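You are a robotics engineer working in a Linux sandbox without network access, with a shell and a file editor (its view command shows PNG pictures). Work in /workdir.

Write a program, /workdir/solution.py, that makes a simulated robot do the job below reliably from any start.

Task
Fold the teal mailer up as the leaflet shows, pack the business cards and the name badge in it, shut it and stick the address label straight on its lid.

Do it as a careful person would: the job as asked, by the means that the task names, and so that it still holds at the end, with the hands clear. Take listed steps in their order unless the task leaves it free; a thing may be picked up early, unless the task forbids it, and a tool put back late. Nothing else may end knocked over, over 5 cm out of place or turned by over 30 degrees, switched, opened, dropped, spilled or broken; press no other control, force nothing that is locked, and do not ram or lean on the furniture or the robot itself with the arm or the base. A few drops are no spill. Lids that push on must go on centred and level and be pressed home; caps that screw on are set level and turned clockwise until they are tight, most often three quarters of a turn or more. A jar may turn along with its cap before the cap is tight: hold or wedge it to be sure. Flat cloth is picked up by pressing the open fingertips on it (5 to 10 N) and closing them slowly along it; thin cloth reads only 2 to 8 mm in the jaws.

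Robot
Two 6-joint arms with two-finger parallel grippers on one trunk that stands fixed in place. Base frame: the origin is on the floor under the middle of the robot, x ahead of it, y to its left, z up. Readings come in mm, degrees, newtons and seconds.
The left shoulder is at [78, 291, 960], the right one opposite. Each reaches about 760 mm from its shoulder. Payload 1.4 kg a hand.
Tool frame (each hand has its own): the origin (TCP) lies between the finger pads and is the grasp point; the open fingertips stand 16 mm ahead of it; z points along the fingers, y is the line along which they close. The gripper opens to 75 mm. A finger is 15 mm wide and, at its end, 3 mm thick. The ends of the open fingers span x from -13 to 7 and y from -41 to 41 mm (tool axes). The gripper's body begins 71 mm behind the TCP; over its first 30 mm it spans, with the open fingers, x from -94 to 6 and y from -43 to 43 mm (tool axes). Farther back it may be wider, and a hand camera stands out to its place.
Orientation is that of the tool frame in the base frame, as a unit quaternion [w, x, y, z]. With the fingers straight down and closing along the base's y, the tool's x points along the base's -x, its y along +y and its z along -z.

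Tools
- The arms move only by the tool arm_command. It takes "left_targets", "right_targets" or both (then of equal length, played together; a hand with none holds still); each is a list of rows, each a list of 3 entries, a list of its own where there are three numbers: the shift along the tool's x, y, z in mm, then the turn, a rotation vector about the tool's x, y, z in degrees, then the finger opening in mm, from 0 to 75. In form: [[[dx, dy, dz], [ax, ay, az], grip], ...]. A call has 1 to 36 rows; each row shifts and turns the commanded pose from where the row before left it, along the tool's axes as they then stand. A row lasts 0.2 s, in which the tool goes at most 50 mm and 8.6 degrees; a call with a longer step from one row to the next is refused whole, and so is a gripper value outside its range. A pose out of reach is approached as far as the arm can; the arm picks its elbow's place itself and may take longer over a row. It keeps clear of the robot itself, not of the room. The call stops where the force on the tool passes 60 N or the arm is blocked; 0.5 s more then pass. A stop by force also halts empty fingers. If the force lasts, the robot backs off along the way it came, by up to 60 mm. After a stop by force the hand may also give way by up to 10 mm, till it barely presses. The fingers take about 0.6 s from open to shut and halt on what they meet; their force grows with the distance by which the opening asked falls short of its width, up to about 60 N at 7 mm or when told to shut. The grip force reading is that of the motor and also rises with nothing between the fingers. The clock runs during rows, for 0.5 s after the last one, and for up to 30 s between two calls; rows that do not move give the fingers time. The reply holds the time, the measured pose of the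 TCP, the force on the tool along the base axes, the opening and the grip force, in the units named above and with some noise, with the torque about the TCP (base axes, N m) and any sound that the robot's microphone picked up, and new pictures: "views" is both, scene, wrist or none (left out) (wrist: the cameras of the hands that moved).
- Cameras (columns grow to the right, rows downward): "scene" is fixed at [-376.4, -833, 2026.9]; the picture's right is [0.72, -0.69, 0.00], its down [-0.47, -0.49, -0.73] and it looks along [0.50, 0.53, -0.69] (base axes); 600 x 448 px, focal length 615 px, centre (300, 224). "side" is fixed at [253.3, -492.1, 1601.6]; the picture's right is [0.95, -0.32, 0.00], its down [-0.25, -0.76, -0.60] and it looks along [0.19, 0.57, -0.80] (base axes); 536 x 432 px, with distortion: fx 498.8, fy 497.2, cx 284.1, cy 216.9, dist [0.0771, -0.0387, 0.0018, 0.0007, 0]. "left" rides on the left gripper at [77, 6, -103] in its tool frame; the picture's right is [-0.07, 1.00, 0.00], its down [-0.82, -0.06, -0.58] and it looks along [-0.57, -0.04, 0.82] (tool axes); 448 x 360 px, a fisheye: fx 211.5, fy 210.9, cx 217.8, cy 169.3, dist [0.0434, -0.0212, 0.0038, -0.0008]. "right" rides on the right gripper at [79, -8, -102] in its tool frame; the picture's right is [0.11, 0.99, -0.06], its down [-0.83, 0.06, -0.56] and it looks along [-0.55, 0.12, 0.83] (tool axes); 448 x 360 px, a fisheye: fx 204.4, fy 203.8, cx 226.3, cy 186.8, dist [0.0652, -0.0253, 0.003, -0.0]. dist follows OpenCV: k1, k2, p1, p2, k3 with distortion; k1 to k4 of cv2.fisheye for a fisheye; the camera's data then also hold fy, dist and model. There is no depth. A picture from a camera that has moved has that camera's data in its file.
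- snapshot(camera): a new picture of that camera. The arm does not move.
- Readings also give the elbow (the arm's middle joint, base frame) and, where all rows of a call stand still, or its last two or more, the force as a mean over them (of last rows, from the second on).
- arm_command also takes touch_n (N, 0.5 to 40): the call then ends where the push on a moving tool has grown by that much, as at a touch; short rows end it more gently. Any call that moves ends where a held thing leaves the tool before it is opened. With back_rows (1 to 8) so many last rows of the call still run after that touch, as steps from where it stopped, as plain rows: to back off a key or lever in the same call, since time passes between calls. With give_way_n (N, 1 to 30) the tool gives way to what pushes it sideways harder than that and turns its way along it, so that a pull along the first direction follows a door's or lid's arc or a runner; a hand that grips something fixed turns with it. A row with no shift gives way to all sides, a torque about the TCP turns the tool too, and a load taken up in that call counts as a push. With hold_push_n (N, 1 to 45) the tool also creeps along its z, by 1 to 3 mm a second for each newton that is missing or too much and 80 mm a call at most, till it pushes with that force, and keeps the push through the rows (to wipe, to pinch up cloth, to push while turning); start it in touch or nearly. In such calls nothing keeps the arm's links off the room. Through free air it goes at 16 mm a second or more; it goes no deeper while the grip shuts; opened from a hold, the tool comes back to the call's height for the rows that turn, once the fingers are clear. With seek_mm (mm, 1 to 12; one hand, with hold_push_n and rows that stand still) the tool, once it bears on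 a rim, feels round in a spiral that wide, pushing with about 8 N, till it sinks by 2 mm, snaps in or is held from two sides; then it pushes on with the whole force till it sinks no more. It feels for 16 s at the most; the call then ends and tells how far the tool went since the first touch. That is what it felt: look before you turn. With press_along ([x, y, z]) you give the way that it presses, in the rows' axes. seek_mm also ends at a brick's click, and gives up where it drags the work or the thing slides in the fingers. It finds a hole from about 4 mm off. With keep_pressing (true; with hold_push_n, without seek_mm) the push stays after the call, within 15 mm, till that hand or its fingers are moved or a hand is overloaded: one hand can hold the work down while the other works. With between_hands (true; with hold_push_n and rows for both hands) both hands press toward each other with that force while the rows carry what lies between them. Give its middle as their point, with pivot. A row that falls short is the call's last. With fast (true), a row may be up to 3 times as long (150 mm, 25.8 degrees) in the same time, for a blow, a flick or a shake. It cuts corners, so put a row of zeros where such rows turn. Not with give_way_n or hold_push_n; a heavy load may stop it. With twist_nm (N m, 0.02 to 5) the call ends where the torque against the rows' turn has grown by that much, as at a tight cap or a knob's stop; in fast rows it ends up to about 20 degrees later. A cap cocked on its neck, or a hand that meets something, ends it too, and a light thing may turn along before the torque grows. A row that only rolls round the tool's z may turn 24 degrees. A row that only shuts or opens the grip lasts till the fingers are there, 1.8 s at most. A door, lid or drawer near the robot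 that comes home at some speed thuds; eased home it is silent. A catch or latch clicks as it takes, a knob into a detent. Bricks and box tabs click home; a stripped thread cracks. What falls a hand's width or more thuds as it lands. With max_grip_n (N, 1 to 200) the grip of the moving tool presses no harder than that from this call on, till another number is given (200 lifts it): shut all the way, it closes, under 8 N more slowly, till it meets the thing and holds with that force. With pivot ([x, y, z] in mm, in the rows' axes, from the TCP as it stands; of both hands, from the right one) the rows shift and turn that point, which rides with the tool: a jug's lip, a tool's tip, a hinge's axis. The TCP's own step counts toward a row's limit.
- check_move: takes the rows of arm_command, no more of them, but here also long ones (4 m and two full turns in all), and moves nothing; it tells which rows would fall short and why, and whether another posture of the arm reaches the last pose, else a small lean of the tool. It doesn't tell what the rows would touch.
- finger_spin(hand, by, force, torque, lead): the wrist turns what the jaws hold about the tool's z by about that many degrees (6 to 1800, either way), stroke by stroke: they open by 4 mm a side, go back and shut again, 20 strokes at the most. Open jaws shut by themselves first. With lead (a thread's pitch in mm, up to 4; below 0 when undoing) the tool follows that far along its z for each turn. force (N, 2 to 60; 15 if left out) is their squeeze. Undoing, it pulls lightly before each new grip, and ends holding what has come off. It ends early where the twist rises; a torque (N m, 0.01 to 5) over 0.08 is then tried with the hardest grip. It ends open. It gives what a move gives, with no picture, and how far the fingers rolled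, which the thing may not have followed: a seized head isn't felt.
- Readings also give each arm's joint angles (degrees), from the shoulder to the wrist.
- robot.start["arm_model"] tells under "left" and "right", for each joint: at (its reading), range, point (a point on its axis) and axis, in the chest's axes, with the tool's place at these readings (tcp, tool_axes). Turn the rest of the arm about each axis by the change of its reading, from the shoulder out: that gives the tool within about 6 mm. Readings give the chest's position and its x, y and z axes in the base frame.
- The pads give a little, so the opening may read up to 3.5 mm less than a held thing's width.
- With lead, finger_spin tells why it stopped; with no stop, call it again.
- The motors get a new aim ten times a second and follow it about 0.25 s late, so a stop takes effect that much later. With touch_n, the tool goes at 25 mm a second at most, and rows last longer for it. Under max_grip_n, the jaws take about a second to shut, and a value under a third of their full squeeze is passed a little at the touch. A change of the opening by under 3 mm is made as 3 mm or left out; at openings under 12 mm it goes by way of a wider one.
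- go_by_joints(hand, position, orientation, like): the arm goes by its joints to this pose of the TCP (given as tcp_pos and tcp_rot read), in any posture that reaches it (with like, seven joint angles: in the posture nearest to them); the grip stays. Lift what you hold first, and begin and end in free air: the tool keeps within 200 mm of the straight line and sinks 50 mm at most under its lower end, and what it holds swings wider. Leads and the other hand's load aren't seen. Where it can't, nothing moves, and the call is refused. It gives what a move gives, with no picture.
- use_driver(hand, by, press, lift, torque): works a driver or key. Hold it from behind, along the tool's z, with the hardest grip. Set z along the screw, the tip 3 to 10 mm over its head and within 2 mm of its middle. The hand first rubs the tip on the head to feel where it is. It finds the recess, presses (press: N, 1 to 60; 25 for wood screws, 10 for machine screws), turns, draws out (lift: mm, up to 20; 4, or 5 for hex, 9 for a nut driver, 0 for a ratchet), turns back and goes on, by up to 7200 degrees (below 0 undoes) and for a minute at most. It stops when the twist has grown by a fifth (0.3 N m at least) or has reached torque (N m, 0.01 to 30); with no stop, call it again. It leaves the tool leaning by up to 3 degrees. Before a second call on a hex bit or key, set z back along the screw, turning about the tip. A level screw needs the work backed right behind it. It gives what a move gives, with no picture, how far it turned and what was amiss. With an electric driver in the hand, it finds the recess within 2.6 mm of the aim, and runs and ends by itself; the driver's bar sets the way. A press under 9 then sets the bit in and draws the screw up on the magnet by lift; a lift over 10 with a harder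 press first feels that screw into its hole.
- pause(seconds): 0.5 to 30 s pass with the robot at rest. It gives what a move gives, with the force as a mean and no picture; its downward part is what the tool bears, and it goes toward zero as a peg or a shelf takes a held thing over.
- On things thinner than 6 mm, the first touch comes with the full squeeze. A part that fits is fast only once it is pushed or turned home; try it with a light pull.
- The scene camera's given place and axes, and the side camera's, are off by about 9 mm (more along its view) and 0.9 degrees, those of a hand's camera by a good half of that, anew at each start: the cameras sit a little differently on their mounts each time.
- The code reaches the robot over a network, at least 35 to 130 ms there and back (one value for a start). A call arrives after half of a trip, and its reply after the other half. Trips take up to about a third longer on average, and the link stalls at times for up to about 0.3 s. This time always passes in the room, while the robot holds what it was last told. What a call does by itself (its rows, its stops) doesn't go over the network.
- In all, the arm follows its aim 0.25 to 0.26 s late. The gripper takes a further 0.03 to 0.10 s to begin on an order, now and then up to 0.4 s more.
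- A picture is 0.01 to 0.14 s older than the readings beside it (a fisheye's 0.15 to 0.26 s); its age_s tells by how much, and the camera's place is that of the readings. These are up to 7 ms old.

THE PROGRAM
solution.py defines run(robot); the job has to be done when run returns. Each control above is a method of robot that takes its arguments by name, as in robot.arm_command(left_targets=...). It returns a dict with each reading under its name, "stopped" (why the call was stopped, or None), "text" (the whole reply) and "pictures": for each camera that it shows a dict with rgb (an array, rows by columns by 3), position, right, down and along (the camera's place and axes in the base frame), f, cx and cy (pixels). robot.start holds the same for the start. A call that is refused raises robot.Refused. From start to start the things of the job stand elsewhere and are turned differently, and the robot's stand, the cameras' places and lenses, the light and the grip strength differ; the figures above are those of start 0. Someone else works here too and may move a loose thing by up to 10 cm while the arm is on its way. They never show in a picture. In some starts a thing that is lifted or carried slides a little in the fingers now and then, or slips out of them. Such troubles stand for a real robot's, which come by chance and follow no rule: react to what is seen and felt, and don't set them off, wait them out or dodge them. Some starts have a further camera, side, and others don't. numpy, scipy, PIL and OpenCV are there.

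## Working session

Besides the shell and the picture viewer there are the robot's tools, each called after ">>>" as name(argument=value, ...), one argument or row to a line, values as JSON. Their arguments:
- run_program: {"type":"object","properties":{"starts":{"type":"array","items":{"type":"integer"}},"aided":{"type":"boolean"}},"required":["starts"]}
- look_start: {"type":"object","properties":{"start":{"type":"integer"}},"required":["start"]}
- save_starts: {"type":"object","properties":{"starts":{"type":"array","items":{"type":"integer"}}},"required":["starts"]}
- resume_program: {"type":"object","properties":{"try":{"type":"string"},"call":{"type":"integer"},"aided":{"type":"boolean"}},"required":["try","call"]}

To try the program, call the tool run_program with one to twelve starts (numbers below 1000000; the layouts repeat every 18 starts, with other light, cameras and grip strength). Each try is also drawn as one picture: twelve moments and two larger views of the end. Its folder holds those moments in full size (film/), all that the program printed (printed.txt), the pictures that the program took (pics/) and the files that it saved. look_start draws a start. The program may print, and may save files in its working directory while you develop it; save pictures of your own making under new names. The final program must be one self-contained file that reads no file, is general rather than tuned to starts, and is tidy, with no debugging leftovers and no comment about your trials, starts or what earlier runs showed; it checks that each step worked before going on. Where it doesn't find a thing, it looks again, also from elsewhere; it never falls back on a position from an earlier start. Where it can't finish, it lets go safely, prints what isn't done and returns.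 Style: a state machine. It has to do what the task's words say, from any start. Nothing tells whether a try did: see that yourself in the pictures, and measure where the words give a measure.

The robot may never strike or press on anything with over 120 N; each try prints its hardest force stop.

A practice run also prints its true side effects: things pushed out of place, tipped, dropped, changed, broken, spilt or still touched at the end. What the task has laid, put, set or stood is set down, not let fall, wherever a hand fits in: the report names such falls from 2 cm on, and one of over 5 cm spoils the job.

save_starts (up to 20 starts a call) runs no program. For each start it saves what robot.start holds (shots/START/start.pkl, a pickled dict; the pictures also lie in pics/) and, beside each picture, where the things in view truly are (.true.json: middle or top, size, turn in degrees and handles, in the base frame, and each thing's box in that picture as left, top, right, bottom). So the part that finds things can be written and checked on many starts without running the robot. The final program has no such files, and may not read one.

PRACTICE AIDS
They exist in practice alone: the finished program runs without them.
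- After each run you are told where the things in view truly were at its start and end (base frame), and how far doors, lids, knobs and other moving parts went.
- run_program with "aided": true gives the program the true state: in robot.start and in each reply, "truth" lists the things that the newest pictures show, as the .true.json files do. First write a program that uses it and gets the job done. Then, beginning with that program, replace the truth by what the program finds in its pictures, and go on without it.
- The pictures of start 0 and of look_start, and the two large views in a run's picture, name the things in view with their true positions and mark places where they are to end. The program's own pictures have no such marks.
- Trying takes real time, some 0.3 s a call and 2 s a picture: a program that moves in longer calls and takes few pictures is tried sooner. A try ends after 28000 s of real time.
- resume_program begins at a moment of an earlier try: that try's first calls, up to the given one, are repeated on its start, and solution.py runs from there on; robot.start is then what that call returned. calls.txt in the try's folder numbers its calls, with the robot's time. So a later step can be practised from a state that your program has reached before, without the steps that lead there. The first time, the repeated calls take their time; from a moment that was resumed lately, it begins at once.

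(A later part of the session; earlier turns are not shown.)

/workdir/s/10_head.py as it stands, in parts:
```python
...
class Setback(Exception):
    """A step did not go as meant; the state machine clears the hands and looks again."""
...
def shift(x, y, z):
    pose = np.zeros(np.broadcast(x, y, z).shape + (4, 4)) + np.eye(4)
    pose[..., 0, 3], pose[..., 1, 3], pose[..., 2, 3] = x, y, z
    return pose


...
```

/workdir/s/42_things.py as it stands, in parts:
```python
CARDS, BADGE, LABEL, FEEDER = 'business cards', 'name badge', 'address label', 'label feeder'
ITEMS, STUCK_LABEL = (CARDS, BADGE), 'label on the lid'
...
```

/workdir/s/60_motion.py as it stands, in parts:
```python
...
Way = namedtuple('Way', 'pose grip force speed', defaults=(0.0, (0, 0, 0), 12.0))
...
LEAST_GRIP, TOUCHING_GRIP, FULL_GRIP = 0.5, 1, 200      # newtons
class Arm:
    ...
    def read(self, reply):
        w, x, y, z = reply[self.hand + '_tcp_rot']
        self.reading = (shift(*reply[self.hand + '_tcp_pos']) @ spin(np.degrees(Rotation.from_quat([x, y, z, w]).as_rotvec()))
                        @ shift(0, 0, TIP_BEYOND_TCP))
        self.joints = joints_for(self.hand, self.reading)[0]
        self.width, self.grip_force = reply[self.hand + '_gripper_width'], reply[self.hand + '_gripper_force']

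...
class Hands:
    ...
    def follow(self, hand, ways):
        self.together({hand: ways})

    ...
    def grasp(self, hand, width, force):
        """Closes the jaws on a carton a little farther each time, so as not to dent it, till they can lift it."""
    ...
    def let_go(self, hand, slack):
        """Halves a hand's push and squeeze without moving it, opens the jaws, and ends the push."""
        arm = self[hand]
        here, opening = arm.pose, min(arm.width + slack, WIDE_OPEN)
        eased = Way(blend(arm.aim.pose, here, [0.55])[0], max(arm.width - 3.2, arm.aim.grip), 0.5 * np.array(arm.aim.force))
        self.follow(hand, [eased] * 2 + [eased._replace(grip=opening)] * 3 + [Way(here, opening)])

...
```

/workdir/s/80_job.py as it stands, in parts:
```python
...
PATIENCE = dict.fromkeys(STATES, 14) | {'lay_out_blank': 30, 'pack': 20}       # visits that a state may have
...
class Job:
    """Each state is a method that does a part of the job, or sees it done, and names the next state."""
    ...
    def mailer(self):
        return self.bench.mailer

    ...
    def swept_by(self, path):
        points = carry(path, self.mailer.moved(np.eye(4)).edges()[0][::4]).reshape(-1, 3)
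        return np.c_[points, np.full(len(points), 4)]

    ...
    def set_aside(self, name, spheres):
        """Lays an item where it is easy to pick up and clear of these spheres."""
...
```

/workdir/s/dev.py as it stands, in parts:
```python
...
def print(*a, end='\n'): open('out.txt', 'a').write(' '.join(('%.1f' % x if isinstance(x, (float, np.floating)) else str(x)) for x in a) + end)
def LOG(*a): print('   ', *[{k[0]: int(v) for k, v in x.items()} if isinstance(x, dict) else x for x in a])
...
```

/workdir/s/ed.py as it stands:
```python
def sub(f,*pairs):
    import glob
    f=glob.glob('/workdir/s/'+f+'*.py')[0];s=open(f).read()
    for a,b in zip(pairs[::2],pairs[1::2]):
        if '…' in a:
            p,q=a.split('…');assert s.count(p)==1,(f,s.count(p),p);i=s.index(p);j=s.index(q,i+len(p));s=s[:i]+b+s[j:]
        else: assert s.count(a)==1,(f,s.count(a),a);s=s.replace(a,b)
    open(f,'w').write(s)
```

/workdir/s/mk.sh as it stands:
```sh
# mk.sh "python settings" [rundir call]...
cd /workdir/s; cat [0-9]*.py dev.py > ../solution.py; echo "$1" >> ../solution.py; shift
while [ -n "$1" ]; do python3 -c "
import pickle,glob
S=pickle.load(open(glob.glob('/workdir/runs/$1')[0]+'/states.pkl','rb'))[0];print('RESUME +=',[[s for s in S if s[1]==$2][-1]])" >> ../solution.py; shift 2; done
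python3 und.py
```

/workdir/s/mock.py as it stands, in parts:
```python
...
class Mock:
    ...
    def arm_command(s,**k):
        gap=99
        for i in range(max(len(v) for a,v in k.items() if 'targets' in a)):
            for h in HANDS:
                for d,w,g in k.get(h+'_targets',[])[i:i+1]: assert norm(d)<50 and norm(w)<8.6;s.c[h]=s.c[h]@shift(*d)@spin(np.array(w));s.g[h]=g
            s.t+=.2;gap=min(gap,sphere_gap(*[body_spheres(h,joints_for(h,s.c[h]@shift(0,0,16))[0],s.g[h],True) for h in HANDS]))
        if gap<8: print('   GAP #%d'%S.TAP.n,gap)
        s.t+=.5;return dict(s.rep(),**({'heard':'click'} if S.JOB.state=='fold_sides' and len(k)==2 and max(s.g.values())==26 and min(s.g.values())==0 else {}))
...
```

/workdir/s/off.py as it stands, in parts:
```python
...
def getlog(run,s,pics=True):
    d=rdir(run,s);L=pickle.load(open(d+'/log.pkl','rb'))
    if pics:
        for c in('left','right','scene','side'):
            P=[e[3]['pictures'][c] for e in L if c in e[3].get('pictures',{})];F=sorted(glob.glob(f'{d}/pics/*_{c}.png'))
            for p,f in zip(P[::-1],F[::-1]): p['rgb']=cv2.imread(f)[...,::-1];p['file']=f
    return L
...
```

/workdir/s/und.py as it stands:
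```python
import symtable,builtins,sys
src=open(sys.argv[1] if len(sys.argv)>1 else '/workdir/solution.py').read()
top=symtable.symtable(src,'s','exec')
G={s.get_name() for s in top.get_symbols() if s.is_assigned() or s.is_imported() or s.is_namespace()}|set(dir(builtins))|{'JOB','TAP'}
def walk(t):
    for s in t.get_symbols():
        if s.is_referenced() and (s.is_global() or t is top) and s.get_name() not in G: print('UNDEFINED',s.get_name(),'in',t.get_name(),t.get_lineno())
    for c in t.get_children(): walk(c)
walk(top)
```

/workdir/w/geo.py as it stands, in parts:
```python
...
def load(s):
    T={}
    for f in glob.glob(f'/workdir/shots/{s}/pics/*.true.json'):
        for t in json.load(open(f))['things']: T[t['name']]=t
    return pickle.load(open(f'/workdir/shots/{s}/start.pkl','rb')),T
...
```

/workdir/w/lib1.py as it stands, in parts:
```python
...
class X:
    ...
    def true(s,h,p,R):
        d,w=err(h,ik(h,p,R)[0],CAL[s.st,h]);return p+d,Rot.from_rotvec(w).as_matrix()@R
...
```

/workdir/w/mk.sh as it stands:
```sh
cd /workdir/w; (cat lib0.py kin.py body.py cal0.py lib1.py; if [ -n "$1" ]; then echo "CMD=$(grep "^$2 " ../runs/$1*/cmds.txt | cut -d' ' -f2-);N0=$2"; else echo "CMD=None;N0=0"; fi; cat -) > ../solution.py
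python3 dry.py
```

```bash
cd /workdir/s; cat > gl.py <<'E'
import sys
exec(open('offd.py').read())
for run,s,a,b in eval(sys.argv[1]):
    print('==',run,s)
    for n,name,k,r,_ in getlog(run,s):
        if a<=n<=b and name=='arm_command' and 'right_targets' in k:
            g=[round(x[2],1) for x in k['right_targets']]
            print(n,'t%.1f'%r['time_s'],'max',k.get('max_grip_n'),[(v,len(list(c))) for v,c in itertools.groupby(g)],'w',r['right_gripper_width'],'F',r['right_gripper_force'],'z%.1f'%r['right_tcp_pos'][2],(r['stopped'] or '')[:200],r.get('heard',''))
E
python3 gl.py "[(138,251,210,240),(138,237,376,384),(138,243,483,492)]"; grep -n "grasp 0.4 52.4 49.1" -B3 ../runs/138_start237/out.txt; grep -n "grasp 0.4 51.6 49.1" -B3 ../runs/138_start248/out.txt
```

```text
== 138 251
210 t435.6 max 200 [(60.9, 6)] w 61.0 F 0.0 z766.8  
211 t438.2 max 1 [(38.5, 3)] w 38.8 F 0.1 z767.3  
212 t439.4 max 4 [(38.5, 3)] w 38.8 F 0.0 z767.3  
213 t440.8 max 4 [(38.5, 1), (50.9, 2)] w 50.6 F 0.0 z767.6  
214 t442.6 max 1 [(38.1, 3)] w 38.8 F 0.6 z767.3  
215 t444.0 max 4 [(38.1, 3)] w 37.6 F 0.0 z768.0 stopped in row 3 (right hand): the held thing left the tool; the commanded pose is now the measured one crack
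216 t445.4 max 4 [(38.1, 1), (50.9, 2)] w 50.6 F 0.1 z767.7  
217 t447.4 max 1 [(37.7, 3)] w 35.6 F 0.0 z767.5  
218 t448.7 max 4 [(37.7, 3)] w 38.6 F 0.1 z770.4  
219 t450.1 max 4 [(37.7, 1), (50.9, 2)] w 50.6 F 0.1 z770.5  
220 t452.1 max 1 [(37.3, 3)] w 35.6 F 0.1 z772.7  
221 t453.3 max 4 [(37.3, 3)] w 35.6 F 0.1 z772.7  
222 t454.7 max 4 [(37.3, 1), (50.9, 2)] w 50.6 F 0.0 z769.3  
223 t456.5 max 1 [(36.9, 3)] w 35.6 F 0.5 z773.1  
224 t457.7 max 4 [(36.9, 3)] w 35.6 F 0.0 z772.6  
225 t459.1 max 4 [(36.9, 1), (50.9, 2)] w 50.6 F 0.1 z768.9  
226 t460.9 max 1 [(36.5, 3)] w 35.6 F 0.0 z771.6  
227 t462.1 max 4 [(36.5, 3)] w 35.6 F 0.0 z771.6  
228 t463.6 max 4 [(36.5, 1), (50.9, 2)] w 50.6 F 0.0 z771.6  
229 t465.4 max 1 [(36.1, 3)] w 35.6 F 0.1 z768.9  
230 t466.6 max 4 [(36.1, 3)] w 35.6 F 0.0 z768.0  
231 t468.0 max 4 [(36.1, 1), (50.9, 2)] w 50.6 F 0.1 z767.7  
232 t469.9 max 1 [(35.7, 3)] w 35.6 F 0.0 z767.8  
233 t471.1 max 4 [(35.7, 3)] w 35.6 F 0.1 z767.8  
234 t472.5 max 4 [(35.7, 1), (50.9, 2)] w 50.6 F 0.0 z768.8  
235 t474.5 max 1 [(35.3, 3)] w 35.2 F 2.9 z767.8  
236 t475.7 max 4 [(35.3, 3)] w 35.2 F 2.6 z767.8  
237 t476.6 max 4 [(35.3, 1)] w 35.2 F 3.2 z778.8  
238 t478.0 max 4 [(35.3, 4)] w 35.2 F 2.8 z819.6  
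239 t481.5 max 4 [(35.3, 12)] w 35.2 F 3.3 z809.1  
240 t482.3 max 4 [(35.3, 1)] w 35.2 F 2.7 z812.8  
== 138 237
376 t920.0 max 200 [(75.0, 1)] w 75.0 F 0.1 z817.6  
377 t920.8 max 200 [(75.0, 1)] w 75.0 F 0.0 z821.8  
379 t922.8 max 200 [(75.0, 6)] w 75.0 F 0.1 z774.4  
380 t925.2 max 1 [(52.7, 3)] w 52.4 F 48.9 z771.7 stopped in row 3 (right hand): the held thing left the tool; the commanded pose is now the measured one 
381 t926.4 max 10 [(52.7, 3)] w 52.4 F 49.0 z774.0  
382 t927.2 max 10 [(52.7, 1)] w 52.4 F 48.5 z779.3  
383 t928.6 max 10 [(52.7, 4)] w 52.4 F 49.1 z825.8  
== 138 243
483 t1122.0 max 200 [(58.9, 6)] w 58.8 F 0.0 z764.1  
484 t1124.4 max 1 [(36.5, 3)] w 36.9 F 0.9 z762.1  
485 t1125.5 max 4 [(36.5, 3)] w 36.9 F 0.8 z762.1  
486 t1126.9 max 4 [(36.5, 1), (48.9, 2)] w 48.9 F 0.1 z761.7  
487 t1128.7 max 1 [(36.1, 3)] w 34.0 F 41.6 z762.2 stopped in row 3 (right hand): the held thing left the tool; the commanded pose is now the measured one 
488 t1129.8 max 4 [(36.1, 3)] w 34.0 F 41.6 z762.4  
489 t1130.6 max 4 [(36.1, 1)] w 34.0 F 41.1 z770.3  
490 t1131.9 max 4 [(36.1, 4)] w 34.0 F 40.8 z815.5  
4-    site 1 (array([357.7,   1.4, 754.1]), np.float64(-78.5)) 21.8 [] 8
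5-    easiest 0 20 0.0
6-    g 52.4 49.1
7:    grasp 0.4 52.4 49.1
67-    rake 12.0 [ 592.1 -186.4  773.7] -58.4 -57.0
68-    easiest 0 20 0.0
69-    g 51.6 49.0
70:    grasp 0.4 51.6 49.1
```

```bash
cd /workdir/s; cat > /tmp/a.py <<'E'
exec(open('offd.py').read())
import json
for run in (136,138):
  for d in sorted(glob.glob(f'/workdir/runs/{run}_start*')):
    s=int(d.split('start')[1]);L=getlog(run,s);prev=None;out=[]
    f=glob.glob(f'/workdir/shots/{s%18}/pics/*.true.json');W={}
    for g in f:
        T=json.load(open(g));T=T if isinstance(T,list) else T['things']
        for t in T:
            if t['name'] in ITEMS: W[t['name'][0]]=min(t['size'][:2])
    for i,(n,name,k,r,_) in enumerate(L):
        if name=='arm_command' and 'right_targets' in k:
            g=k['right_targets'][-1][2]
            if k.get('max_grip_n')==1:
                r2=L[i+1][3]
                out.append('%.1f>%.1f:%.1f/%.0f%s'%(prev,g,r['right_gripper_width'],r['right_gripper_force'],'!'*bool(r['stopped']))+('' if abs(r2['right_gripper_force']-r['right_gripper_force'])<1.2 and r2['right_gripper_width']==r['right_gripper_width'] else '→%.1f/%.0f'%(r2['right_gripper_width'],r2['right_gripper_force'])))
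            prev=g
    print(s,W,' '.join(out))
E
python3 /tmp/a.py; cat gp.py | head -40
```

```text
216 {'b': 53.0, 'n': 37.0} 75.0>53.5:54.0/0 65.9>53.1:52.8/10 58.8>36.4:36.8/0 48.8>36.0:36.0/13 75.0>53.5:52.8/1 65.9>53.1:52.8/11 59.2>36.8:36.8/0 49.2>36.4:36.8/0 49.2>36.0:36.0/12
218 {'b': 57.0, 'n': 34.0} 75.0>56.8:56.4/3 69.2>56.4:56.4/11 56.9>34.5:35.0/0 46.9>34.1:33.7/9 57.5>35.1:34.0/3 75.0>57.4:57.1/0 69.8>57.0:56.4/8 75.0>56.7:56.4/11 57.3>34.9:33.7/4
220 {'b': 60.0, 'n': 37.0} 59.0>36.6:36.4/9 75.0>59.8:60.0/1 72.2>59.4:60.0/1→60.0/6 75.0>59.5:60.0/1→59.6/55 75.0>59.7:60.2/2 72.1>59.3:60.0/5 59.4>37.0:37.2/1 49.4>36.6:36.2/12!
222 {'b': 59.0, 'n': 36.0} 75.0>58.3:58.5/7 58.1>35.7:36.0/0 48.1>35.3:35.7/3 75.0>58.3:58.1/14 58.5>36.1:36.4/0 48.5>35.7:36.4/0 48.5>35.3:35.7/3
224 {'b': 53.0, 'n': 38.0} 75.0>53.0:52.5/9 75.0>52.8:52.5/9 75.0>52.9:52.5/9 75.0>53.4:54.0/0 65.8>53.0:52.5/10 75.0>53.0:53.7/0 65.4>52.6:52.8/2 65.4>52.2:52.5/11 60.9>38.5:38.7/0 50.9>38.1:38.7/0 50.9>37.7:37.2/9
225 {'b': 52.0, 'n': 37.0} 74.4>52.0:51.8/4 64.4>51.6:52.2/1 64.4>51.2:51.1/51 59.2>36.8:37.0/0 49.2>36.4:36.3/13 74.4>52.0:51.8/4 64.4>51.6:51.8/10 59.5>37.1:37.0/0 49.5>36.7:37.4/0 49.5>36.3:36.6/3
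226 {'b': 57.0, 'n': 36.0} 75.0>57.6:57.3/7 58.7>36.3:35.9/5 75.0>57.4:57.5/2 69.8>57.0:57.5/0 69.8>56.6:57.5/5 58.9>36.5:37.1/0 48.9>36.1:35.5/9
227 {'b': 56.0, 'n': 38.0} 59.7>37.3:36.5/7 75.0>55.8:55.4/8 75.0>55.5:55.4/8 59.8>37.4:37.5/0 49.8>37.0:37.5/0 49.8>36.6:36.1/7
229 {'b': 52.0, 'n': 35.0} 74.7>52.3:52.1/6 57.8>35.4:36.1/0 47.8>35.0:34.2/8
232 {'b': 55.0, 'n': 36.0} 75.0>54.5:54.6/2 66.9>54.1:54.6/0 66.9>53.7:54.6/5 58.2>35.8:35.0/7 75.0>54.6:54.6/3 67.0>54.2:54.6/0 67.0>53.8:54.6/5 58.5>36.1:35.0/6
234 {'b': 53.0, 'n': 37.0} 75.0>53.2:52.9/0 65.6>52.8:52.7/10 59.0>36.6:37.1/0 49.0>36.2:35.6/10 75.0>53.3:52.9/1 65.7>52.9:52.6/11 59.2>36.8:53.8/1→38.0/0 49.2>36.4:36.9/0 49.2>36.0:35.6/11
235 {'b': 57.0, 'n': 37.0} 75.0>57.3:57.1/0 69.7>56.9:56.8/11 75.0>57.1:56.8/5 59.6>37.2:36.6/9
237 {'b': 53.0, 'n': 34.0} 75.0>52.7:52.4/49 75.0>52.7:52.4/49! 56.4>34.0:34.2/0 46.4>33.6:32.8/8 56.5>34.1:33.0/6
239 {'b': 54.0, 'n': 33.0} 75.0>54.0:54.5/3 66.4>53.6:53.8/56→53.5/57 75.0>54.1:54.5/1 66.5>53.7:53.5/57! 56.5>34.1:52.8/1→37.6/0 46.5>33.7:33.3/1 46.5>33.3:33.3/0 46.5>32.9:32.7/7 56.5>34.1:34.6/0 46.5>33.7:32.7/6
241 {'b': 59.0, 'n': 38.0} 75.0>58.3:58.6/9 60.3>37.9:38.2/1 50.3>37.5:38.4/1→37.8/4 75.0>58.5:58.5/10 60.6>38.2:38.5/0 50.6>37.8:38.0/2
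243 {'b': 52.0, 'n': 37.0} 73.9>51.5:51.9/5 74.1>51.7:51.9/5 58.7>36.3:36.4/8 58.9>36.5:36.1/11 74.6>52.2:51.9/5 64.6>51.8:51.9/0 64.6>51.4:51.8/10 58.9>36.5:36.9/1 48.9>36.1:34.0/42!
246 {'b': 58.0, 'n': 35.0} 58.0>35.6:34.8/3 75.0>58.4:58.2/7 75.0>58.6:59.0/0 71.0>58.2:58.0/12 58.2>35.8:34.8/4
248 {'b': 52.0, 'n': 38.0} 60.3>37.9:37.6/8 74.5>52.1:52.0/6 74.0>51.6:56.0/1→51.6/49 74.6>52.2:52.0/7 60.6>38.2:37.6/7
249 {'b': 55.0, 'n': 36.0} 75.0>54.8:54.7/4 67.2>54.4:54.5/11 75.0>54.3:54.5/10 58.8>36.4:37.0/0 48.8>36.0:35.5/9
251 {'b': 59.0, 'n': 39.0} 60.9>38.5:38.8/0 50.9>38.1:38.8/1→37.6/0 50.9>37.7:35.6/0→38.6/0 50.9>37.3:35.6/0 50.9>36.9:35.6/0 50.9>36.5:35.6/0 50.9>36.1:35.6/0 50.9>35.7:35.6/0 50.9>35.3:35.2/3 75.0>59.3:60.0/0 71.7>58.9:59.0/11 59.2>36.8:35.2/2 49.2>36.4:35.2/4
exec(open('offd.py').read())
NAMES=(['tip']*2+['fin']*4+['web']*4)*2+['motor']*3+['slab']*9+['knob','stalk','stalk','cam']
def hs(p,g):
    parts=[(p@shift(0,g/2,0),FINGER_SPHERES),(p@shift(0,-g/2,0),FINGER_SPHERES*[1,-1,1,1]),(p,HAND_SPHERES)]
    return np.vstack([carry(f,b[:,:3]) for f,b in parts]),np.concatenate([b[:,3] for _,b in parts])
def gap(m,names,p,g,skip=('tip',)):
    c,r=hs(p,g);best=(999,)
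    for n in names:
        k=PANEL[n];q=carry(inv(m.frames[k]),c);d=np.array([max(0,-cv2.pointPolygonTest(np.float32(PANELS[k].corners),(float(x),float(y)),True)) for x,y in q[:,:2]]);G=np.hypot(d,q[:,2])-r-1.1
        G[[x in skip for x in NAMES]]=999;best=min(best,(round(G.min()),NAMES[G.argmin()]+'-'+SHORT(n)))
    return best
def dense(script,h):
    W=[w for s in script if s.hand==h for w in s.ways];return in_rows({h:W[0]},{h:W[1:]})[h]
def M(**k): return Mailer(np.eye(4)).folded({[n for n in PANEL if SHORT(n)==a][0]:v for a,v in k.items()})
```

```bash
cd /workdir/s; grep -n "def grasp" -A20 ../bak/129/60_motion.py; ls -d ../runs/13[0-5]*; grep -l "crack" ../runs/*/out.txt ../runs/*/printed.txt 2>/dev/null; for f in $(grep -l "crack" ../runs/*/out.txt); do echo $f; grep -m2 crack $f | cut -c1-120; done
```

```text
238:    def grasp(self, hand, width, force):
239-        """Closes the jaws on a carton, limited in force against a stiff one and in travel against a soft one."""
240-        arm = self[hand]
241-        for opening in width - np.array([3.4, 3.6, 4.2, 5]):
242-            arm.squeeze = TOUCHING_GRIP
243-            self.follow(hand, [arm.aim._replace(grip=opening)] * 3)
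244-            arm.squeeze = force
245-            self.follow(hand, [arm.aim] * 2)
246-            LOG('grasp', opening, arm.width, arm.grip_force)
247-            if arm.grip_force > LEAST_GRIP and arm.width < width + 2:
248-                arm.held_width = arm.width
249-                return
250-            self.follow(hand, [arm.aim._replace(grip=width + 12)] * 2)
251-        raise Setback(f'the {hand} hand finds nothing to hold')
252-
253-    def let_go(self, hand, slack):
254-        """Halves a hand's push and squeeze without moving it, opens the jaws, and ends the push."""
255-        arm = self[hand]
256-        here, opening = arm.pose, min(arm.width + slack, WIDE_OPEN)
257-        eased = Way(blend(arm.aim.pose, here, [0.55])[0], max(arm.width - 3.2, arm.aim.grip), 0.5 * np.array(arm.aim.force))
258-        self.follow(hand, [eased] * 2 + [eased._replace(grip=opening)] * 3 + [Way(here, opening)])
../runs/131_start200
../runs/132_start200
../runs/133_start198
../runs/134_start203
../runs/046_start4/out.txt
../runs/105_start6/out.txt
../runs/105_start8/out.txt
../runs/106_start6/out.txt
../runs/107_start6/out.txt
../runs/109_start11/out.txt
../runs/109_start13/out.txt
../runs/109_start4/out.txt
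../runs/112_start11/out.txt
../runs/113_start6/out.txt
../runs/114_start6/out.txt
../runs/117_start4/out.txt
../runs/118_start6/out.txt
../runs/119_start11/out.txt
../runs/129_start200/out.txt
../runs/131_start200/out.txt
../runs/138_start251/out.txt
../runs/046_start4/out.txt
   !#151 heard: crack
../runs/105_start6/out.txt
   !#498 heard: crack
../runs/105_start8/out.txt
   !#491 heard: crack
../runs/106_start6/out.txt
   !#503 heard: crack
../runs/107_start6/out.txt
   !#511 heard: crack
../runs/109_start11/out.txt
   !#195 stop row 7 (right hand): the held thing left the tool heard: crack
../runs/109_start13/out.txt
   !#187 stop row 6 (right hand): the held thing left the tool heard: crack
../runs/109_start4/out.txt
   !#153 stop row 7 (right hand): the held thing left the tool heard: crack
../runs/112_start11/out.txt
probe 3 36.9/0.9 36.0/10.2 35.3/0.0Scrack 33.1/0.0
../runs/113_start6/out.txt
cap1 shut 42 33.7/4.1 33.5/5.1 23.9/0.3crack 21.4/5.6 21.3/5.1
../runs/114_start6/out.txt
-24 0 [396.7, -317.0, 774.7] 25.7/1.0crack 19.9/4.8
../runs/117_start4/out.txt
1 35.2 : 36.1/13 36.1/13 36.1/14 36.1/14 36.1/13 36.1/22>35.2/0Scrack 35.2/0 35.2/0 35.2/0 35.2/0
../runs/118_start6/out.txt
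32.8 : 32.6/6 33.0/3 33.3/2 33.4/1 32.4/6 31.9/8crack>31.6/6 32.1/2 31.9/4 32.2/2
../runs/119_start11/out.txt
35.1 : 36.2/4 36.4/1 36.2/3 36.0/5 36.4/1 35.6/0Scrack>35.6/0S 34.6/0 35.6/0 33.7/0
../runs/129_start200/out.txt
   !#503 heard: crack
../runs/131_start200/out.txt
   !#190 heard: crack
../runs/138_start251/out.txt
   !#215 stop row 3 (right hand): the held thing left the tool heard: crack
```

```bash
cd /workdir/runs; for d in 11[0-9]_start* 131_start200 132_start200; do echo "== $d"; grep -v "^#\|^    M\|^    T\|site\|easiest\|leans" $d/out.txt | cut -c1-170 | head -9; done | cut -c1-170 | head -130
```

```text
== 110_start17
direct 39.0/0.0 37.0/45.9S 38.0/12.8 38.0/18.4
two 39.0/0.1 37.0/45.9S 38.0/13.5 38.0/14.2
sep 5 38.5/3.3 38.5/4.2 38.2/9.3 38.0/14.4
one 5 38.5/3.2 38.5/5.1 38.2/8.8 38.0/13.8
sep 8 38.5/2.7 38.5/4.4 38.2/8.4 38.0/14.5
one 8 38.5/3.2 38.5/4.8 38.2/9.3 38.0/14.4
sep 5 38.5/2.9 38.5/4.1 38.2/9.0 38.0/14.6
one 5 38.5/2.7 38.5/4.3 38.2/9.4 38.0/14.1
sep 8 38.5/2.4 38.5/4.6 38.2/9.3 38.0/13.8
== 111_start6
73.6 [385.7, 12.7, 878.4]
cap1 shut 0.0/20.2 0.0/23.9 0.0/17.7 0.0/2.1 0.0/21.2 0.0/17.0
cap1 w-3 31.9/0.1 31.9/0.1 31.9/0.1 31.9/0.0 31.9/0.0 31.9/0.2
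probe 3 33.9/0.0 34.1/0.1 33.0/0.0 32.0/0.0
probe 3 35.0/0.1 34.1/0.0 33.1/0.0 32.1/0.1
probe 3 34.1/0.1 33.1/0.1 33.1/0.1 32.2/0.0
probe 7 34.6/0.0 35.6/0.2 34.6/0.1 32.6/0.1
probe 7 34.8/0.0 35.8/0.1 32.8/0.2 32.1/0.0
probe 7 37.1/0.0 36.1/0.0 33.1/0.1 34.1/0.0
== 112_start11
59.9 [592.2, -225.6, 774.6]
cap1 shut 37.4/2.8 37.3/3.6 37.3/4.5 37.4/2.0 37.3/4.7 37.3/4.6
cap1 w-3 37.6/1.9 37.3/3.5 37.3/4.7 36.7/4.7 37.1/1.7 36.5/4.9
probe 3 36.9/0.9 36.0/10.2 35.3/0.0Scrack 33.1/0.0
probe 3 38.2/0.1 37.3/0.1 36.2/0.0 33.1/0.1
probe 3 38.2/0.1 37.3/0.1 34.2/0.1 33.1/0.0
probe 7 36.2/0.0 35.3/0.0 37.3/0.0 34.2/0.0
probe 7 36.2/0.1 37.3/0.1 34.7/0.0 35.6/0.1
probe 7 38.7/0.1 37.6/0.0 36.7/0.1 33.7/0.1
== 113_start6
42.6 [397.0, -340.8, 775.1]
cap1 shut 58 34.5/4.6 34.8/2.5 33.7/5.0 33.5/5.4 34.1/2.7
cap1 shut 42 33.7/4.1 33.5/5.1 23.9/0.3crack 21.4/5.6 21.3/5.1
21.3/5.7
21.3/5.1
== 114_start6
42.6 [397.0, -340.8, 775.1] [ 0.03 -0.6  -0.8 ] [ 0.99  0.11 -0.04]
28 0 [398.9, -369.1, 775.8] 34.5/4.8 34.8/2.1
-24 0 [396.7, -317.0, 774.7] 25.7/1.0crack 19.9/4.8
0 5 [397.3, -340.6, 780.3] 20.3/1.8 20.5/0.6
0 9 [397.1, -341.3, 784.3] 19.2/3.5 18.5/4.6
14 0 [398.9, -355.5, 775.2] 17.8/5.3 17.7/5.5
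0 -4 [400.2, -340.9, 773.7] 17.3/3.7 17.8/2.4
0 0 [397.4, -340.6, 775.1] 17.4/3.8 17.7/1.1
== 115_start17
200 39.3:46.0>39.0/0(0.9) 39.0:46.0>39.0/0(0.8) 38.7:46.0>39.0/0(5.5) 38.4:45.8>39.0/1(0.8) 38.1:46.0>38.5/4(1.0) 37.8:45.5>38.5/5(0.9) 37.5:45.5>38.5/6(0.8) 37.2:45.5>38
1 39.3:45.5>38.8/1(0.9) 39.0:45.8>38.2/8(0.9) 38.7:46.2>38.5/6(1.2) 38.4:46.2>38.5/6(0.9) 38.1:46.5>38.5/5(1.0) 37.8:46.5>38.5/5(1.2)>38.5/5S 37.5:46.2>38.5/6(0.9) 37.2:4
== 116_start17
1 37.7 : 37.0/46S 37.2/46>37.0/46S 38.0/19>37.0/46S 37.0/46S 37.0/46S 37.0/46S 37.0/46S 37.0/46S 37.0/45S 37.0/46S
1 38.1 : 38.5/3 37.5/47>37.0/45 38.5/2 37.0/45 38.5/2 37.0/44S 38.5/2 37.0/45 38.5/3 37.0/45
5 37.7 : 37.0/45S 37.0/46S 37.0/46S 37.0/45S 37.0/46S 37.0/46S 37.0/46S 37.0/45S 37.0/45S 37.0/45S
1 37.2 : 38.5/7 38.2/11 38.2/11 38.2/11 38.2/10 38.2/11 38.2/11 38.2/11 38.2/10 38.2/11
== 117_start4
1 36.9 : 37.3/1 37.3/0 37.3/0 37.3/0 37.3/0 37.3/0 37.3/0 37.3/0 37.3/0 37.3/0
1 35.2 : 36.1/13 36.1/13 36.1/14 36.1/14 36.1/13 36.1/22>35.2/0Scrack 35.2/0 35.2/0 35.2/0 35.2/0
1 35.7 : 35.2/0 35.2/0 35.2/0 35.2/0 35.2/0 35.2/0 35.2/0 35.2/0 35.2/0 35.2/0
1 36.5 : 36.3/0 36.3/0 36.3/0 36.3/0 36.3/0 36.3/0 36.3/0 36.3/0 36.3/0 36.3/0
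1 36.1 : 36.3/0 36.3/0 36.3/0 36.3/0 36.3/0 36.3/0 36.3/0 36.3/0 36.3/0 36.3/0
== 118_start6
33.5 : 35.1/3 34.1/5 34.5/3 34.6/2 33.5/5S 33.9/2 34.2/1 33.1/5 33.5/2
32.8 : 32.6/6 33.0/3 33.3/2 33.4/1 32.4/6 31.9/8crack>31.6/6 32.1/2 31.9/4 32.2/2
== 119_start11
33.0 : 36.7/5 36.7/5 36.4/5>36.5/5 46.6/1 36.5/5 35.8/17>36.5/5 36.4/5 36.2/5 36.5/2
33.7 : 36.4/3 36.5/1 36.4/4 36.5/1 35.8/19>36.2/5 36.4/2 35.5/18>36.2/5 35.8/9>36.0/5 36.4/1
34.4 : 35.8/8>36.0/5 35.5/17>36.0/5 36.4/2 36.5/1 36.2/3 36.4/1 35.8/5 35.5/18>35.8/5 36.4/1
35.1 : 36.2/4 36.4/1 36.2/3 36.0/5 36.4/1 35.6/0Scrack>35.6/0S 34.6/0 35.6/0 33.7/0
== 131_start200
name badge [69.7 34.8 16. ]
    g 36.04 35.9 0.1
    g 35.79 35.9 0.1
    g 35.54 35.9 0.1
    g 35.29 35.1 0.0
    g 35.04 35.1 0.1
    g 34.79 35.1 0.1
    g 34.54 35.1 0.1
    g 34.29 34.0 0.1
== 132_start200
34.8
    t 35.1 0.1
    grasp 34.4 35.1 0.1
    t 32.6 4.8
    grasp 34.0 32.6 4.3
up 32.6 4.6
34.6
    t 34.8 0.1
    grasp 34.2 34.8 0.2
```

```bash
cd /workdir; cat > solution.py <<'E'
def run(robot):
    out=open('out.txt','w')
    def g(v,cap,n=2,dz=0):
        r=robot.arm_command(right_targets=[[[0,0,dz*(-1)**k],[0,0,0],v] for k in range(n)],max_grip_n=cap)
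        return '%.1f'%r['right_gripper_width']+('S' if r['stopped'] else '')
    for came in (52,30):
      for cap in (200,4,1):
        o=[]
        for d in (0.3,0.6,0.9,1.2,1.5,1.8,2.1,2.5,3.5):
            g(came,200);w0=g(40,200)
            a=[g(40-d,cap,3),g(40-d,cap,2,3),g(40-d,cap,2,3)]
            o.append('%s-%.1f:%s'%(w0,d,a[0] if len(set(a))==1 else '>'.join(a)))
        print(came,cap,*o,file=out,flush=True)
E
```

```text
(no output)
```

>>> run_program(
  starts=[251],
  aided=true,
)

```text
start 251: the program ran to its end; ended at 307 s after 270 calls; force stops 0; side effects: none; picture: runs/139_start251/film.png
truly, at the start (base frame, mm): teal mailer middle [468.0, -238.0, 748.0], turned -114.0 degrees; business cards middle [374.0, -532.0, 756.0], turned 155.0 degrees; teal mailer inside top [471.0, -239.0, 749.0], turned -114.0 degrees; name badge middle [618.0, -515.0, 755.0], turned 102.0 degrees; address label middle [693.0, 32.0, 822.0], turned -90.0 degrees; teal mailer right inner wall middle [389.0, -413.0, 748.0], turned to 0.0 degrees (shut 90.0, open 0.0); teal mailer right wall top middle [402.0, -385.0, 748.0], turned to 0.0 degrees (shut 90.0, open 0.0); teal mailer right front ear middle [342.0, -316.0, 748.0], turned to -0.0 degrees (shut 90.0, open 0.0); teal mailer right outer wall middle [415.0, -356.0, 748.0], turned to 0.0 degrees (shut 90.0, open 0.0); teal mailer left front ear middle [443.0, -92.0, 748.0], turned to -0.0 degrees (shut 90.0, open 0.0); teal mailer front wall middle [391.0, -203.0, 748.0], turned to 0.0 degrees (shut 90.0, open 0.0); teal mailer right back ear middle [493.0, -383.0, 748.0], turned to 0.0 degrees (shut 90.0, open 0.0); teal mailer left outer wall middle [521.0, -119.0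, 748.0], turned to 0.0 degrees (shut 90.0, open 0.0); teal mailer left wall top middle [534.0, -90.0, 748.0], turned to 0.0 degrees (shut 90.0, open 0.0); teal mailer left inner wall middle [546.0, -62.0, 748.0], turned to 0.0 degrees (shut 90.0, open 0.0); teal mailer right lid wing middle [575.0, -411.0, 748.0], turned to 0.0 degrees (shut 90.0, open 0.0)
truly, at the end (base frame, mm): teal mailer middle [468.0, -238.0, 748.0], turned -114.0 degrees; business cards middle [374.0, -532.0, 756.0], turned 155.0 degrees; teal mailer inside top [471.0, -239.0, 749.0], turned -114.0 degrees; name badge middle [618.0, -515.0, 755.0], turned 102.0 degrees; address label middle [693.0, 32.0, 822.0], turned -90.0 degrees; teal mailer right inner wall middle [389.0, -413.0, 748.0], turned to 0.0 degrees (shut 90.0, open 0.0); teal mailer right wall top middle [402.0, -385.0, 748.0], turned to 0.0 degrees (shut 90.0, open 0.0); teal mailer right front ear middle [342.0, -316.0, 748.0], turned to -0.0 degrees (shut 90.0, open 0.0); teal mailer right outer wall middle [415.0, -356.0, 748.0], turned to 0.0 degrees (shut 90.0, open 0.0); teal mailer left front ear middle [443.0, -92.0, 748.0], turned to -0.0 degrees (shut 90.0, open 0.0); teal mailer front wall middle [391.0, -203.0, 748.0], turned to 0.0 degrees (shut 90.0, open 0.0); teal mailer right back ear middle [493.0, -383.0, 748.0], turned to 0.0 degrees (shut 90.0, open 0.0); teal mailer left outer wall middle [521.0, -119.0, 748.0], turned to 0.0 degrees (shut 90.0, open 0.0); teal mailer left wall top middle [534.0, -90.0, 748.0], turned to 0.0 degrees (shut 90.0, open 0.0); teal mailer left inner wall middle [546.0, -62.0, 748.0], turned to 0.0 degrees (shut 90.0, open 0.0); teal mailer right lid wing middle [575.0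, -411.0, 748.0], turned to 0.0 degrees (shut 90.0, open 0.0)
truly, parts that move: teal mailer right inner wall turns from 90 (shut) to 0 (open) degrees: 0 at the start, 0 to 0 on the way, 0 at the end; teal mailer right wall top turns from 90 (shut) to 0 (open) degrees: 0 at the start, 0 to 0 on the way, 0 at the end; teal mailer right front ear turns from 90 (shut) to 0 (open) degrees: -0 at the start, -0 to -0 on the way, -0 at the end; teal mailer right outer wall turns from 90 (shut) to 0 (open) degrees: 0 at the start, 0 to 0 on the way, 0 at the end; teal mailer left front ear turns from 90 (shut) to 0 (open) degrees: -0 at the start, -0 to -0 on the way, -0 at the end; teal mailer front wall turns from 90 (shut) to 0 (open) degrees: 0 at the start, 0 to 0 on the way, 0 at the end; teal mailer right back ear turns from 90 (shut) to 0 (open) degrees: 0 at the start, 0 to 0 on the way, 0 at the end; teal mailer left outer wall turns from 90 (shut) to 0 (open) degrees: 0 at the start, 0 to 0 on the way, 0 at the end
```

```bash
cd /workdir; cat $(ls -d runs/* | tail -1)/out.txt
```

```text
52 200 40.0-0.3:40.0 40.0-0.6:40.0 40.0-0.9:40.0 40.0-1.2:40.0 40.0-1.5:40.0 40.0-1.8:37.0 40.0-2.1:37.0 40.0-2.5:37.0 40.0-3.5:37.0
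52 4 40.0-0.3:40.0 40.0-0.6:40.0 40.0-0.9:40.0 40.0-1.2:40.0 40.0-1.5:37.0 40.0-1.8:37.0 40.0-2.1:37.0 40.0-2.5:37.0 40.0-3.5:37.0
52 1 40.0-0.3:40.0 40.0-0.6:40.0 40.0-0.9:37.0>39.0>39.0 40.0-1.2:37.0 40.0-1.5:37.0 40.0-1.8:37.0 40.0-2.1:37.0 40.0-2.5:37.0 40.0-3.5:37.0
30 200 40.0-0.3:40.0 40.0-0.6:40.0 40.0-0.9:40.0 40.0-1.2:40.0 40.0-1.5:40.0 40.0-1.8:37.0 40.0-2.1:37.0 40.0-2.5:37.0 40.0-3.5:37.0
30 4 40.0-0.3:40.0 40.0-0.6:40.0 40.0-0.9:40.0 40.0-1.2:40.0 40.0-1.5:37.0 40.0-1.8:39.0 40.0-2.1:37.0 40.0-2.5:37.0 40.0-3.5:37.0
30 1 40.0-0.3:40.0 40.0-0.6:40.0 40.0-0.9:37.0 40.0-1.2:37.0 40.0-1.5:39.0 40.0-1.8:37.0 40.0-2.1:37.0 40.0-2.5:37.0 40.0-3.5:36.0
```

```bash
cd /workdir; cat > solution.py <<'E'
import numpy as np
def run(robot):
    out=open('out.txt','w')
    def g(v,cap,n=1,dz=0):
        r=robot.arm_command(right_targets=[[[0,0,-dz*(-1)**k],[0,0,0],float(v)] for k in range(n)],max_grip_n=cap)
        return r['right_gripper_width'],'%.1f/%.0f'%(r['right_gripper_width'],r['right_gripper_force'])+('S' if r['stopped'] else '')+str(r.get('heard') or '')
    W=38.9
    for cap,d,deep in ((200,1.65,1.6),(1,1.25,1.6),(200,1.65,1.6),(1,1.25,2.1),(200,1.65,3.0)):
        o=[]
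        for aim in W-np.arange(0,deep,0.3):
            g(aim+15,200);w0,_=g(aim+3,200)
            a=[g(aim+3-d,cap,2)[1],g(aim+3-d,cap,4,1)[1],g(aim+3-d,cap,8,1)[1]]
            o.append('%.1f(%+.1f):%s'%(aim,w0-aim-3,a[0] if len(set(a))==1 else '>'.join(a)))
        print(cap,d,*o,file=out,flush=True)
E
```

```text
(no output)
```

>>> resume_program(
  try="138_start251",
  call=210,
)

```text
start 251: the program ran to its end; ended at 679 s after 180 calls; force stops 0; side effects: the hand isn't clear of post badge; picture: runs/140_start251/film.png
truly, at the start (base frame, mm): teal mailer middle [468.0, -238.0, 748.0], turned -114.0 degrees; business cards middle [374.0, -532.0, 756.0], turned 155.0 degrees; teal mailer inside top [471.0, -239.0, 749.0], turned -114.0 degrees; name badge middle [618.0, -515.0, 755.0], turned 102.0 degrees; address label middle [693.0, 32.0, 822.0], turned -90.0 degrees; teal mailer right inner wall middle [389.0, -413.0, 748.0], turned to 0.0 degrees (shut 90.0, open 0.0); teal mailer right wall top middle [402.0, -385.0, 748.0], turned to 0.0 degrees (shut 90.0, open 0.0); teal mailer right front ear middle [342.0, -316.0, 748.0], turned to -0.0 degrees (shut 90.0, open 0.0); teal mailer right outer wall middle [415.0, -356.0, 748.0], turned to 0.0 degrees (shut 90.0, open 0.0); teal mailer left front ear middle [443.0, -92.0, 748.0], turned to -0.0 degrees (shut 90.0, open 0.0); teal mailer front wall middle [391.0, -203.0, 748.0], turned to 0.0 degrees (shut 90.0, open 0.0); teal mailer right back ear middle [493.0, -383.0, 748.0], turned to 0.0 degrees (shut 90.0, open 0.0); teal mailer left outer wall middle [521.0, -119.0, 748.0], turned to 0.0 degrees (shut 90.0, open 0.0); teal mailer left wall top middle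 [534.0, -90.0, 748.0], turned to 0.0 degrees (shut 90.0, open 0.0); teal mailer left inner wall middle [546.0, -62.0, 748.0], turned to 0.0 degrees (shut 90.0, open 0.0); teal mailer right lid wing middle [575.0, -411.0, 748.0], turned to 0.0 degrees (shut 90.0, open 0.0)
truly, at the end (base frame, mm): teal mailer middle [439.0, -191.0, 748.0], turned -105.0 degrees; business cards middle [374.0, -532.0, 756.0], turned 155.0 degrees; teal mailer inside top [442.0, -193.0, 749.0], turned -105.0 degrees; name badge middle [620.0, -515.0, 755.0], turned 102.0 degrees; address label middle [693.0, 32.0, 822.0], turned -90.0 degrees; teal mailer right lid wing middle [571.0, -346.0, 748.0], turned to 0.2 degrees (shut 90.0, open 0.0); teal mailer right back ear middle [486.0, -331.0, 748.0], turned to 0.2 degrees (shut 90.0, open 0.0); teal mailer tuck flap middle [677.0, -256.0, 749.0], turned to 0.0 degrees (shut 90.0, open 0.0); name slat middle [526.0, -748.0, 764.0], turned -105.0 degrees; teal mailer right inner wall middle [388.0, -377.0, 748.0], turned to 0.0 degrees (shut 90.0, open 0.0); name slat middle [489.0, -739.0, 764.0], turned -105.0 degrees; teal mailer lid middle [600.0, -235.0, 748.0], turned to 0.4 degrees (shut 90.0, open 0.0); teal mailer right wall top middle [396.0, -347.0, 748.0], turned to 0.0 degrees (shut 90.0, open 0.0); name slat middle [452.0, -729.0, 764.0], turned -105.0 degrees; teal mailer right outer wall middle [404.0, -317.0, 748.0], turned to -0.0 degrees (shut 90.0, open 0.0); slat holder middle [434.0, -724.0, 754.0], turned -105.0 degrees
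truly, parts that move: teal mailer right inner wall turns from 90 (shut) to 0 (open) degrees: 0 at the start, 0 to 0 on the way, 0 at the end; teal mailer right wall top turns from 90 (shut) to 0 (open) degrees: 0 at the start, 0 to 0 on the way, 0 at the end; teal mailer right front ear turns from 90 (shut) to 0 (open) degrees: -0 at the start, -1.2 to 0.1 on the way, -1.2 at the end; teal mailer right outer wall turns from 90 (shut) to 0 (open) degrees: 0 at the start, 0 to 0.2 on the way, -0 at the end; teal mailer left front ear turns from 90 (shut) to 0 (open) degrees: -0 at the start, -12.5 to -0 on the way, -1.2 at the end; teal mailer front wall turns from 90 (shut) to 0 (open) degrees: 0 at the start, 0 to 144 on the way, 85.8 at the end; teal mailer right back ear turns from 90 (shut) to 0 (open) degrees: 0 at the start, 0 to 0.2 on the way, 0.2 at the end; teal mailer left outer wall turns from 90 (shut) to 0 (open) degrees: 0 at the start, 0 to 0.1 on the way, 0 at the end
```

```bash
cd /workdir; cat $(ls -d runs/* | tail -1)/out.txt
```

```text
200 1.65 38.9(+0.1):42.0/0 38.6(+0.4):39.0/0>38.8/0>39.0/0 38.3(+0.5):38.8/0>38.8/1>38.8/0 38.0(-0.2):40.8/0>40.6/0>40.8/0 37.7(-0.1):40.6/0>40.8/0>40.6/0 37.4(+0.2):38.4/4>38.4/3>38.4/3
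1 1.25 38.9(+0.5):38.8/0>41.6/0>38.8/0 38.6(+0.0):38.8/0 38.3(+0.1):38.8/1>38.8/1>38.6/0 38.0(-0.4):38.4/4>38.4/4>38.4/3 37.7(+0.5):38.2/5 37.4(-0.2):38.2/5
200 1.65 38.9(+0.3):39.2/0 38.6(-0.4):41.2/0>41.2/1>41.2/0 38.3(-0.1):41.2/0 38.0(+0.2):41.2/0 37.7(+0.5):38.4/2>38.4/2>38.4/3 37.4(+0.0):40.4/0
1 1.25 38.9(-0.5):38.8/1>38.8/1>38.8/0 38.6(-0.4):38.4/2>38.8/1>38.8/1 38.3(+0.3):38.4/3>38.4/3>38.4/4 38.0(+0.4):38.2/4>38.2/5>38.2/5 37.7(-0.5):38.2/5 37.4(-0.2):37.8/8 37.1(-0.3):38.0/6 36.8(+0.2):37.8/10>37.8/9>37.8/9
200 1.65 38.9(-0.1):41.8/0 38.6(+0.2):38.8/0 38.3(-0.5):40.8/0 38.0(-0.2):40.8/0 37.7(+0.1):38.4/2 37.4(+0.0):40.4/0 37.1(+0.3):38.2/4>38.2/4>38.2/5 36.8(+0.4):38.2/5 36.5(-0.3):39.2/0 36.2(-0.2):39.0/0
```

```bash
cd /workdir/s; cat > /tmp/e.py <<'E'
from ed import sub
sub('60', "    def grasp(self, hand, width, force):…    def let_go(", '''    def grasp(self, hand, width, force):
        """Takes a carton without denting it.

        The jaws move by 3 mm at least. So they halt just outside the carton and take one such step,
        from a little nearer each time, till they press hard enough to lift it.
        """
        arm, pose, outside = self[hand], self[hand].aim.pose, width + 2.6
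        for _ in range(12):
            self.follow(hand, [Way(pose, outside)] * 3)
            LOG('r', arm.width, arm.grip_force)
            if arm.grip_force > TOUCHING_GRIP:          # the fingertips drag on the bench
                pose = shift(0, 0, 1) @ pose
            else:
                arm.squeeze, opening, outside = TOUCHING_GRIP, arm.width - 1.35, outside - 0.5
                self.follow(hand, [Way(pose, opening)] * 3)
                LOG('g', arm.width, arm.grip_force)
                if arm.grip_force > 0.45 * force:
                    arm.squeeze = force
                    self.follow(hand, [Way(shift(0, 0, 10) @ pose, opening)])
                    LOG('grasp', arm.width - opening, arm.width, arm.grip_force)
                    if arm.grip_force > 0.4 * force:
                        return
                    self.follow(hand, [Way(pose, opening)])
            self.follow(hand, [Way(pose, width + 14)] * 2)
            arm.squeeze = FULL_GRIP
        raise Setback(f'the {hand} hand finds nothing to hold')

''')
E
PYTHONPATH=. python3 /tmp/e.py; grep -n "def grasp" -A30 60_motion.py | tail -6
cat > /tmp/patch.txt <<'E'
PATCH='''
def drill(s):
    for k in range(7):
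        for name in ((BADGE, CARDS) if k % 2 == 0 else (BADGE,)):
            if name in s.bench.things: s.set_aside(name, s.swept_by(s.mailer.pose[None]) + [0, 0, 0, 25])
    raise SystemExit
Job.drill = drill; JOB.state = 'drill'; PATIENCE['drill'] = 3
'''
E
grep "^#" ../runs/129_start200/out.txt | head -12 | tr '\n' '|'; echo; grep "^#" ../runs/138_start243/out.txt | head -24| tr '\n' '|'; echo; grep "^#" ../runs/138_start239/out.txt | head -24| tr '\n' '|'
```

```text
262-        raise Setback(f'the {hand} hand finds nothing to hold')
263-
264-    def let_go(self, hand, slack):
265-        """Halves a hand's push and squeeze without moving it, opens the jaws, and ends the push."""
266-        arm = self[hand]
267-        here, opening = arm.pose, min(arm.width + slack, WIDE_OPEN)
#0 t0 survey|#144 t227 lay_out_blank|#192 t330 lay_out_blank|#228 t391 lay_out_blank|#242 t444 lay_out_blank|#242 t444 fold_front|#254 t488 fold_front|#254 t488 fold_back|#276 t549 fold_back|#293 t599 fold_back|#293 t599 fold_ears|#318 t686 fold_ears|
#0 t0 survey|#145 t226 lay_out_blank|#172 t296 lay_out_blank|#200 t348 lay_out_blank|#218 t405 lay_out_blank|#218 t405 fold_front|#232 t452 fold_front|#232 t452 fold_back|#262 t525 fold_back|#298 t626 fold_back|#333 t717 fold_back|#333 t717 fold_ears|#361 t809 fold_ears|#380 t880 fold_ears|#380 t880 fold_sides|#389 t904 fold_sides|#413 t962 fold_sides|#438 t1020 fold_sides|#438 t1020 pack|#473 t1095 pack|#476 t1102 pack|#500 t1158 pack|#503 t1166 pack|#503 t1166 fold_wings|
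#0 t0 survey|#144 t232 lay_out_blank|#157 t277 lay_out_blank|#173 t331 lay_out_blank|#173 t331 fold_front|#188 t378 fold_front|#188 t378 fold_back|#209 t440 fold_back|#225 t490 fold_back|#225 t490 fold_ears|#254 t581 fold_ears|#300 t705 fold_ears|#300 t705 fold_sides|#311 t732 fold_sides|#335 t792 fold_sides|#361 t854 fold_sides|#361 t854 pack|#385 t905 pack|#388 t914 pack|#414 t962 pack|#438 t1008 pack|#441 t1016 pack|#441 t1016 fold_wings|#454 t1071 fold_wings|
```

```bash
cd /workdir/s; sh mk.sh "$(cat /tmp/patch.txt)" 138_start251 202 129_start200 144 138_start243 438 138_start239 144
```

```text
(no output)
```

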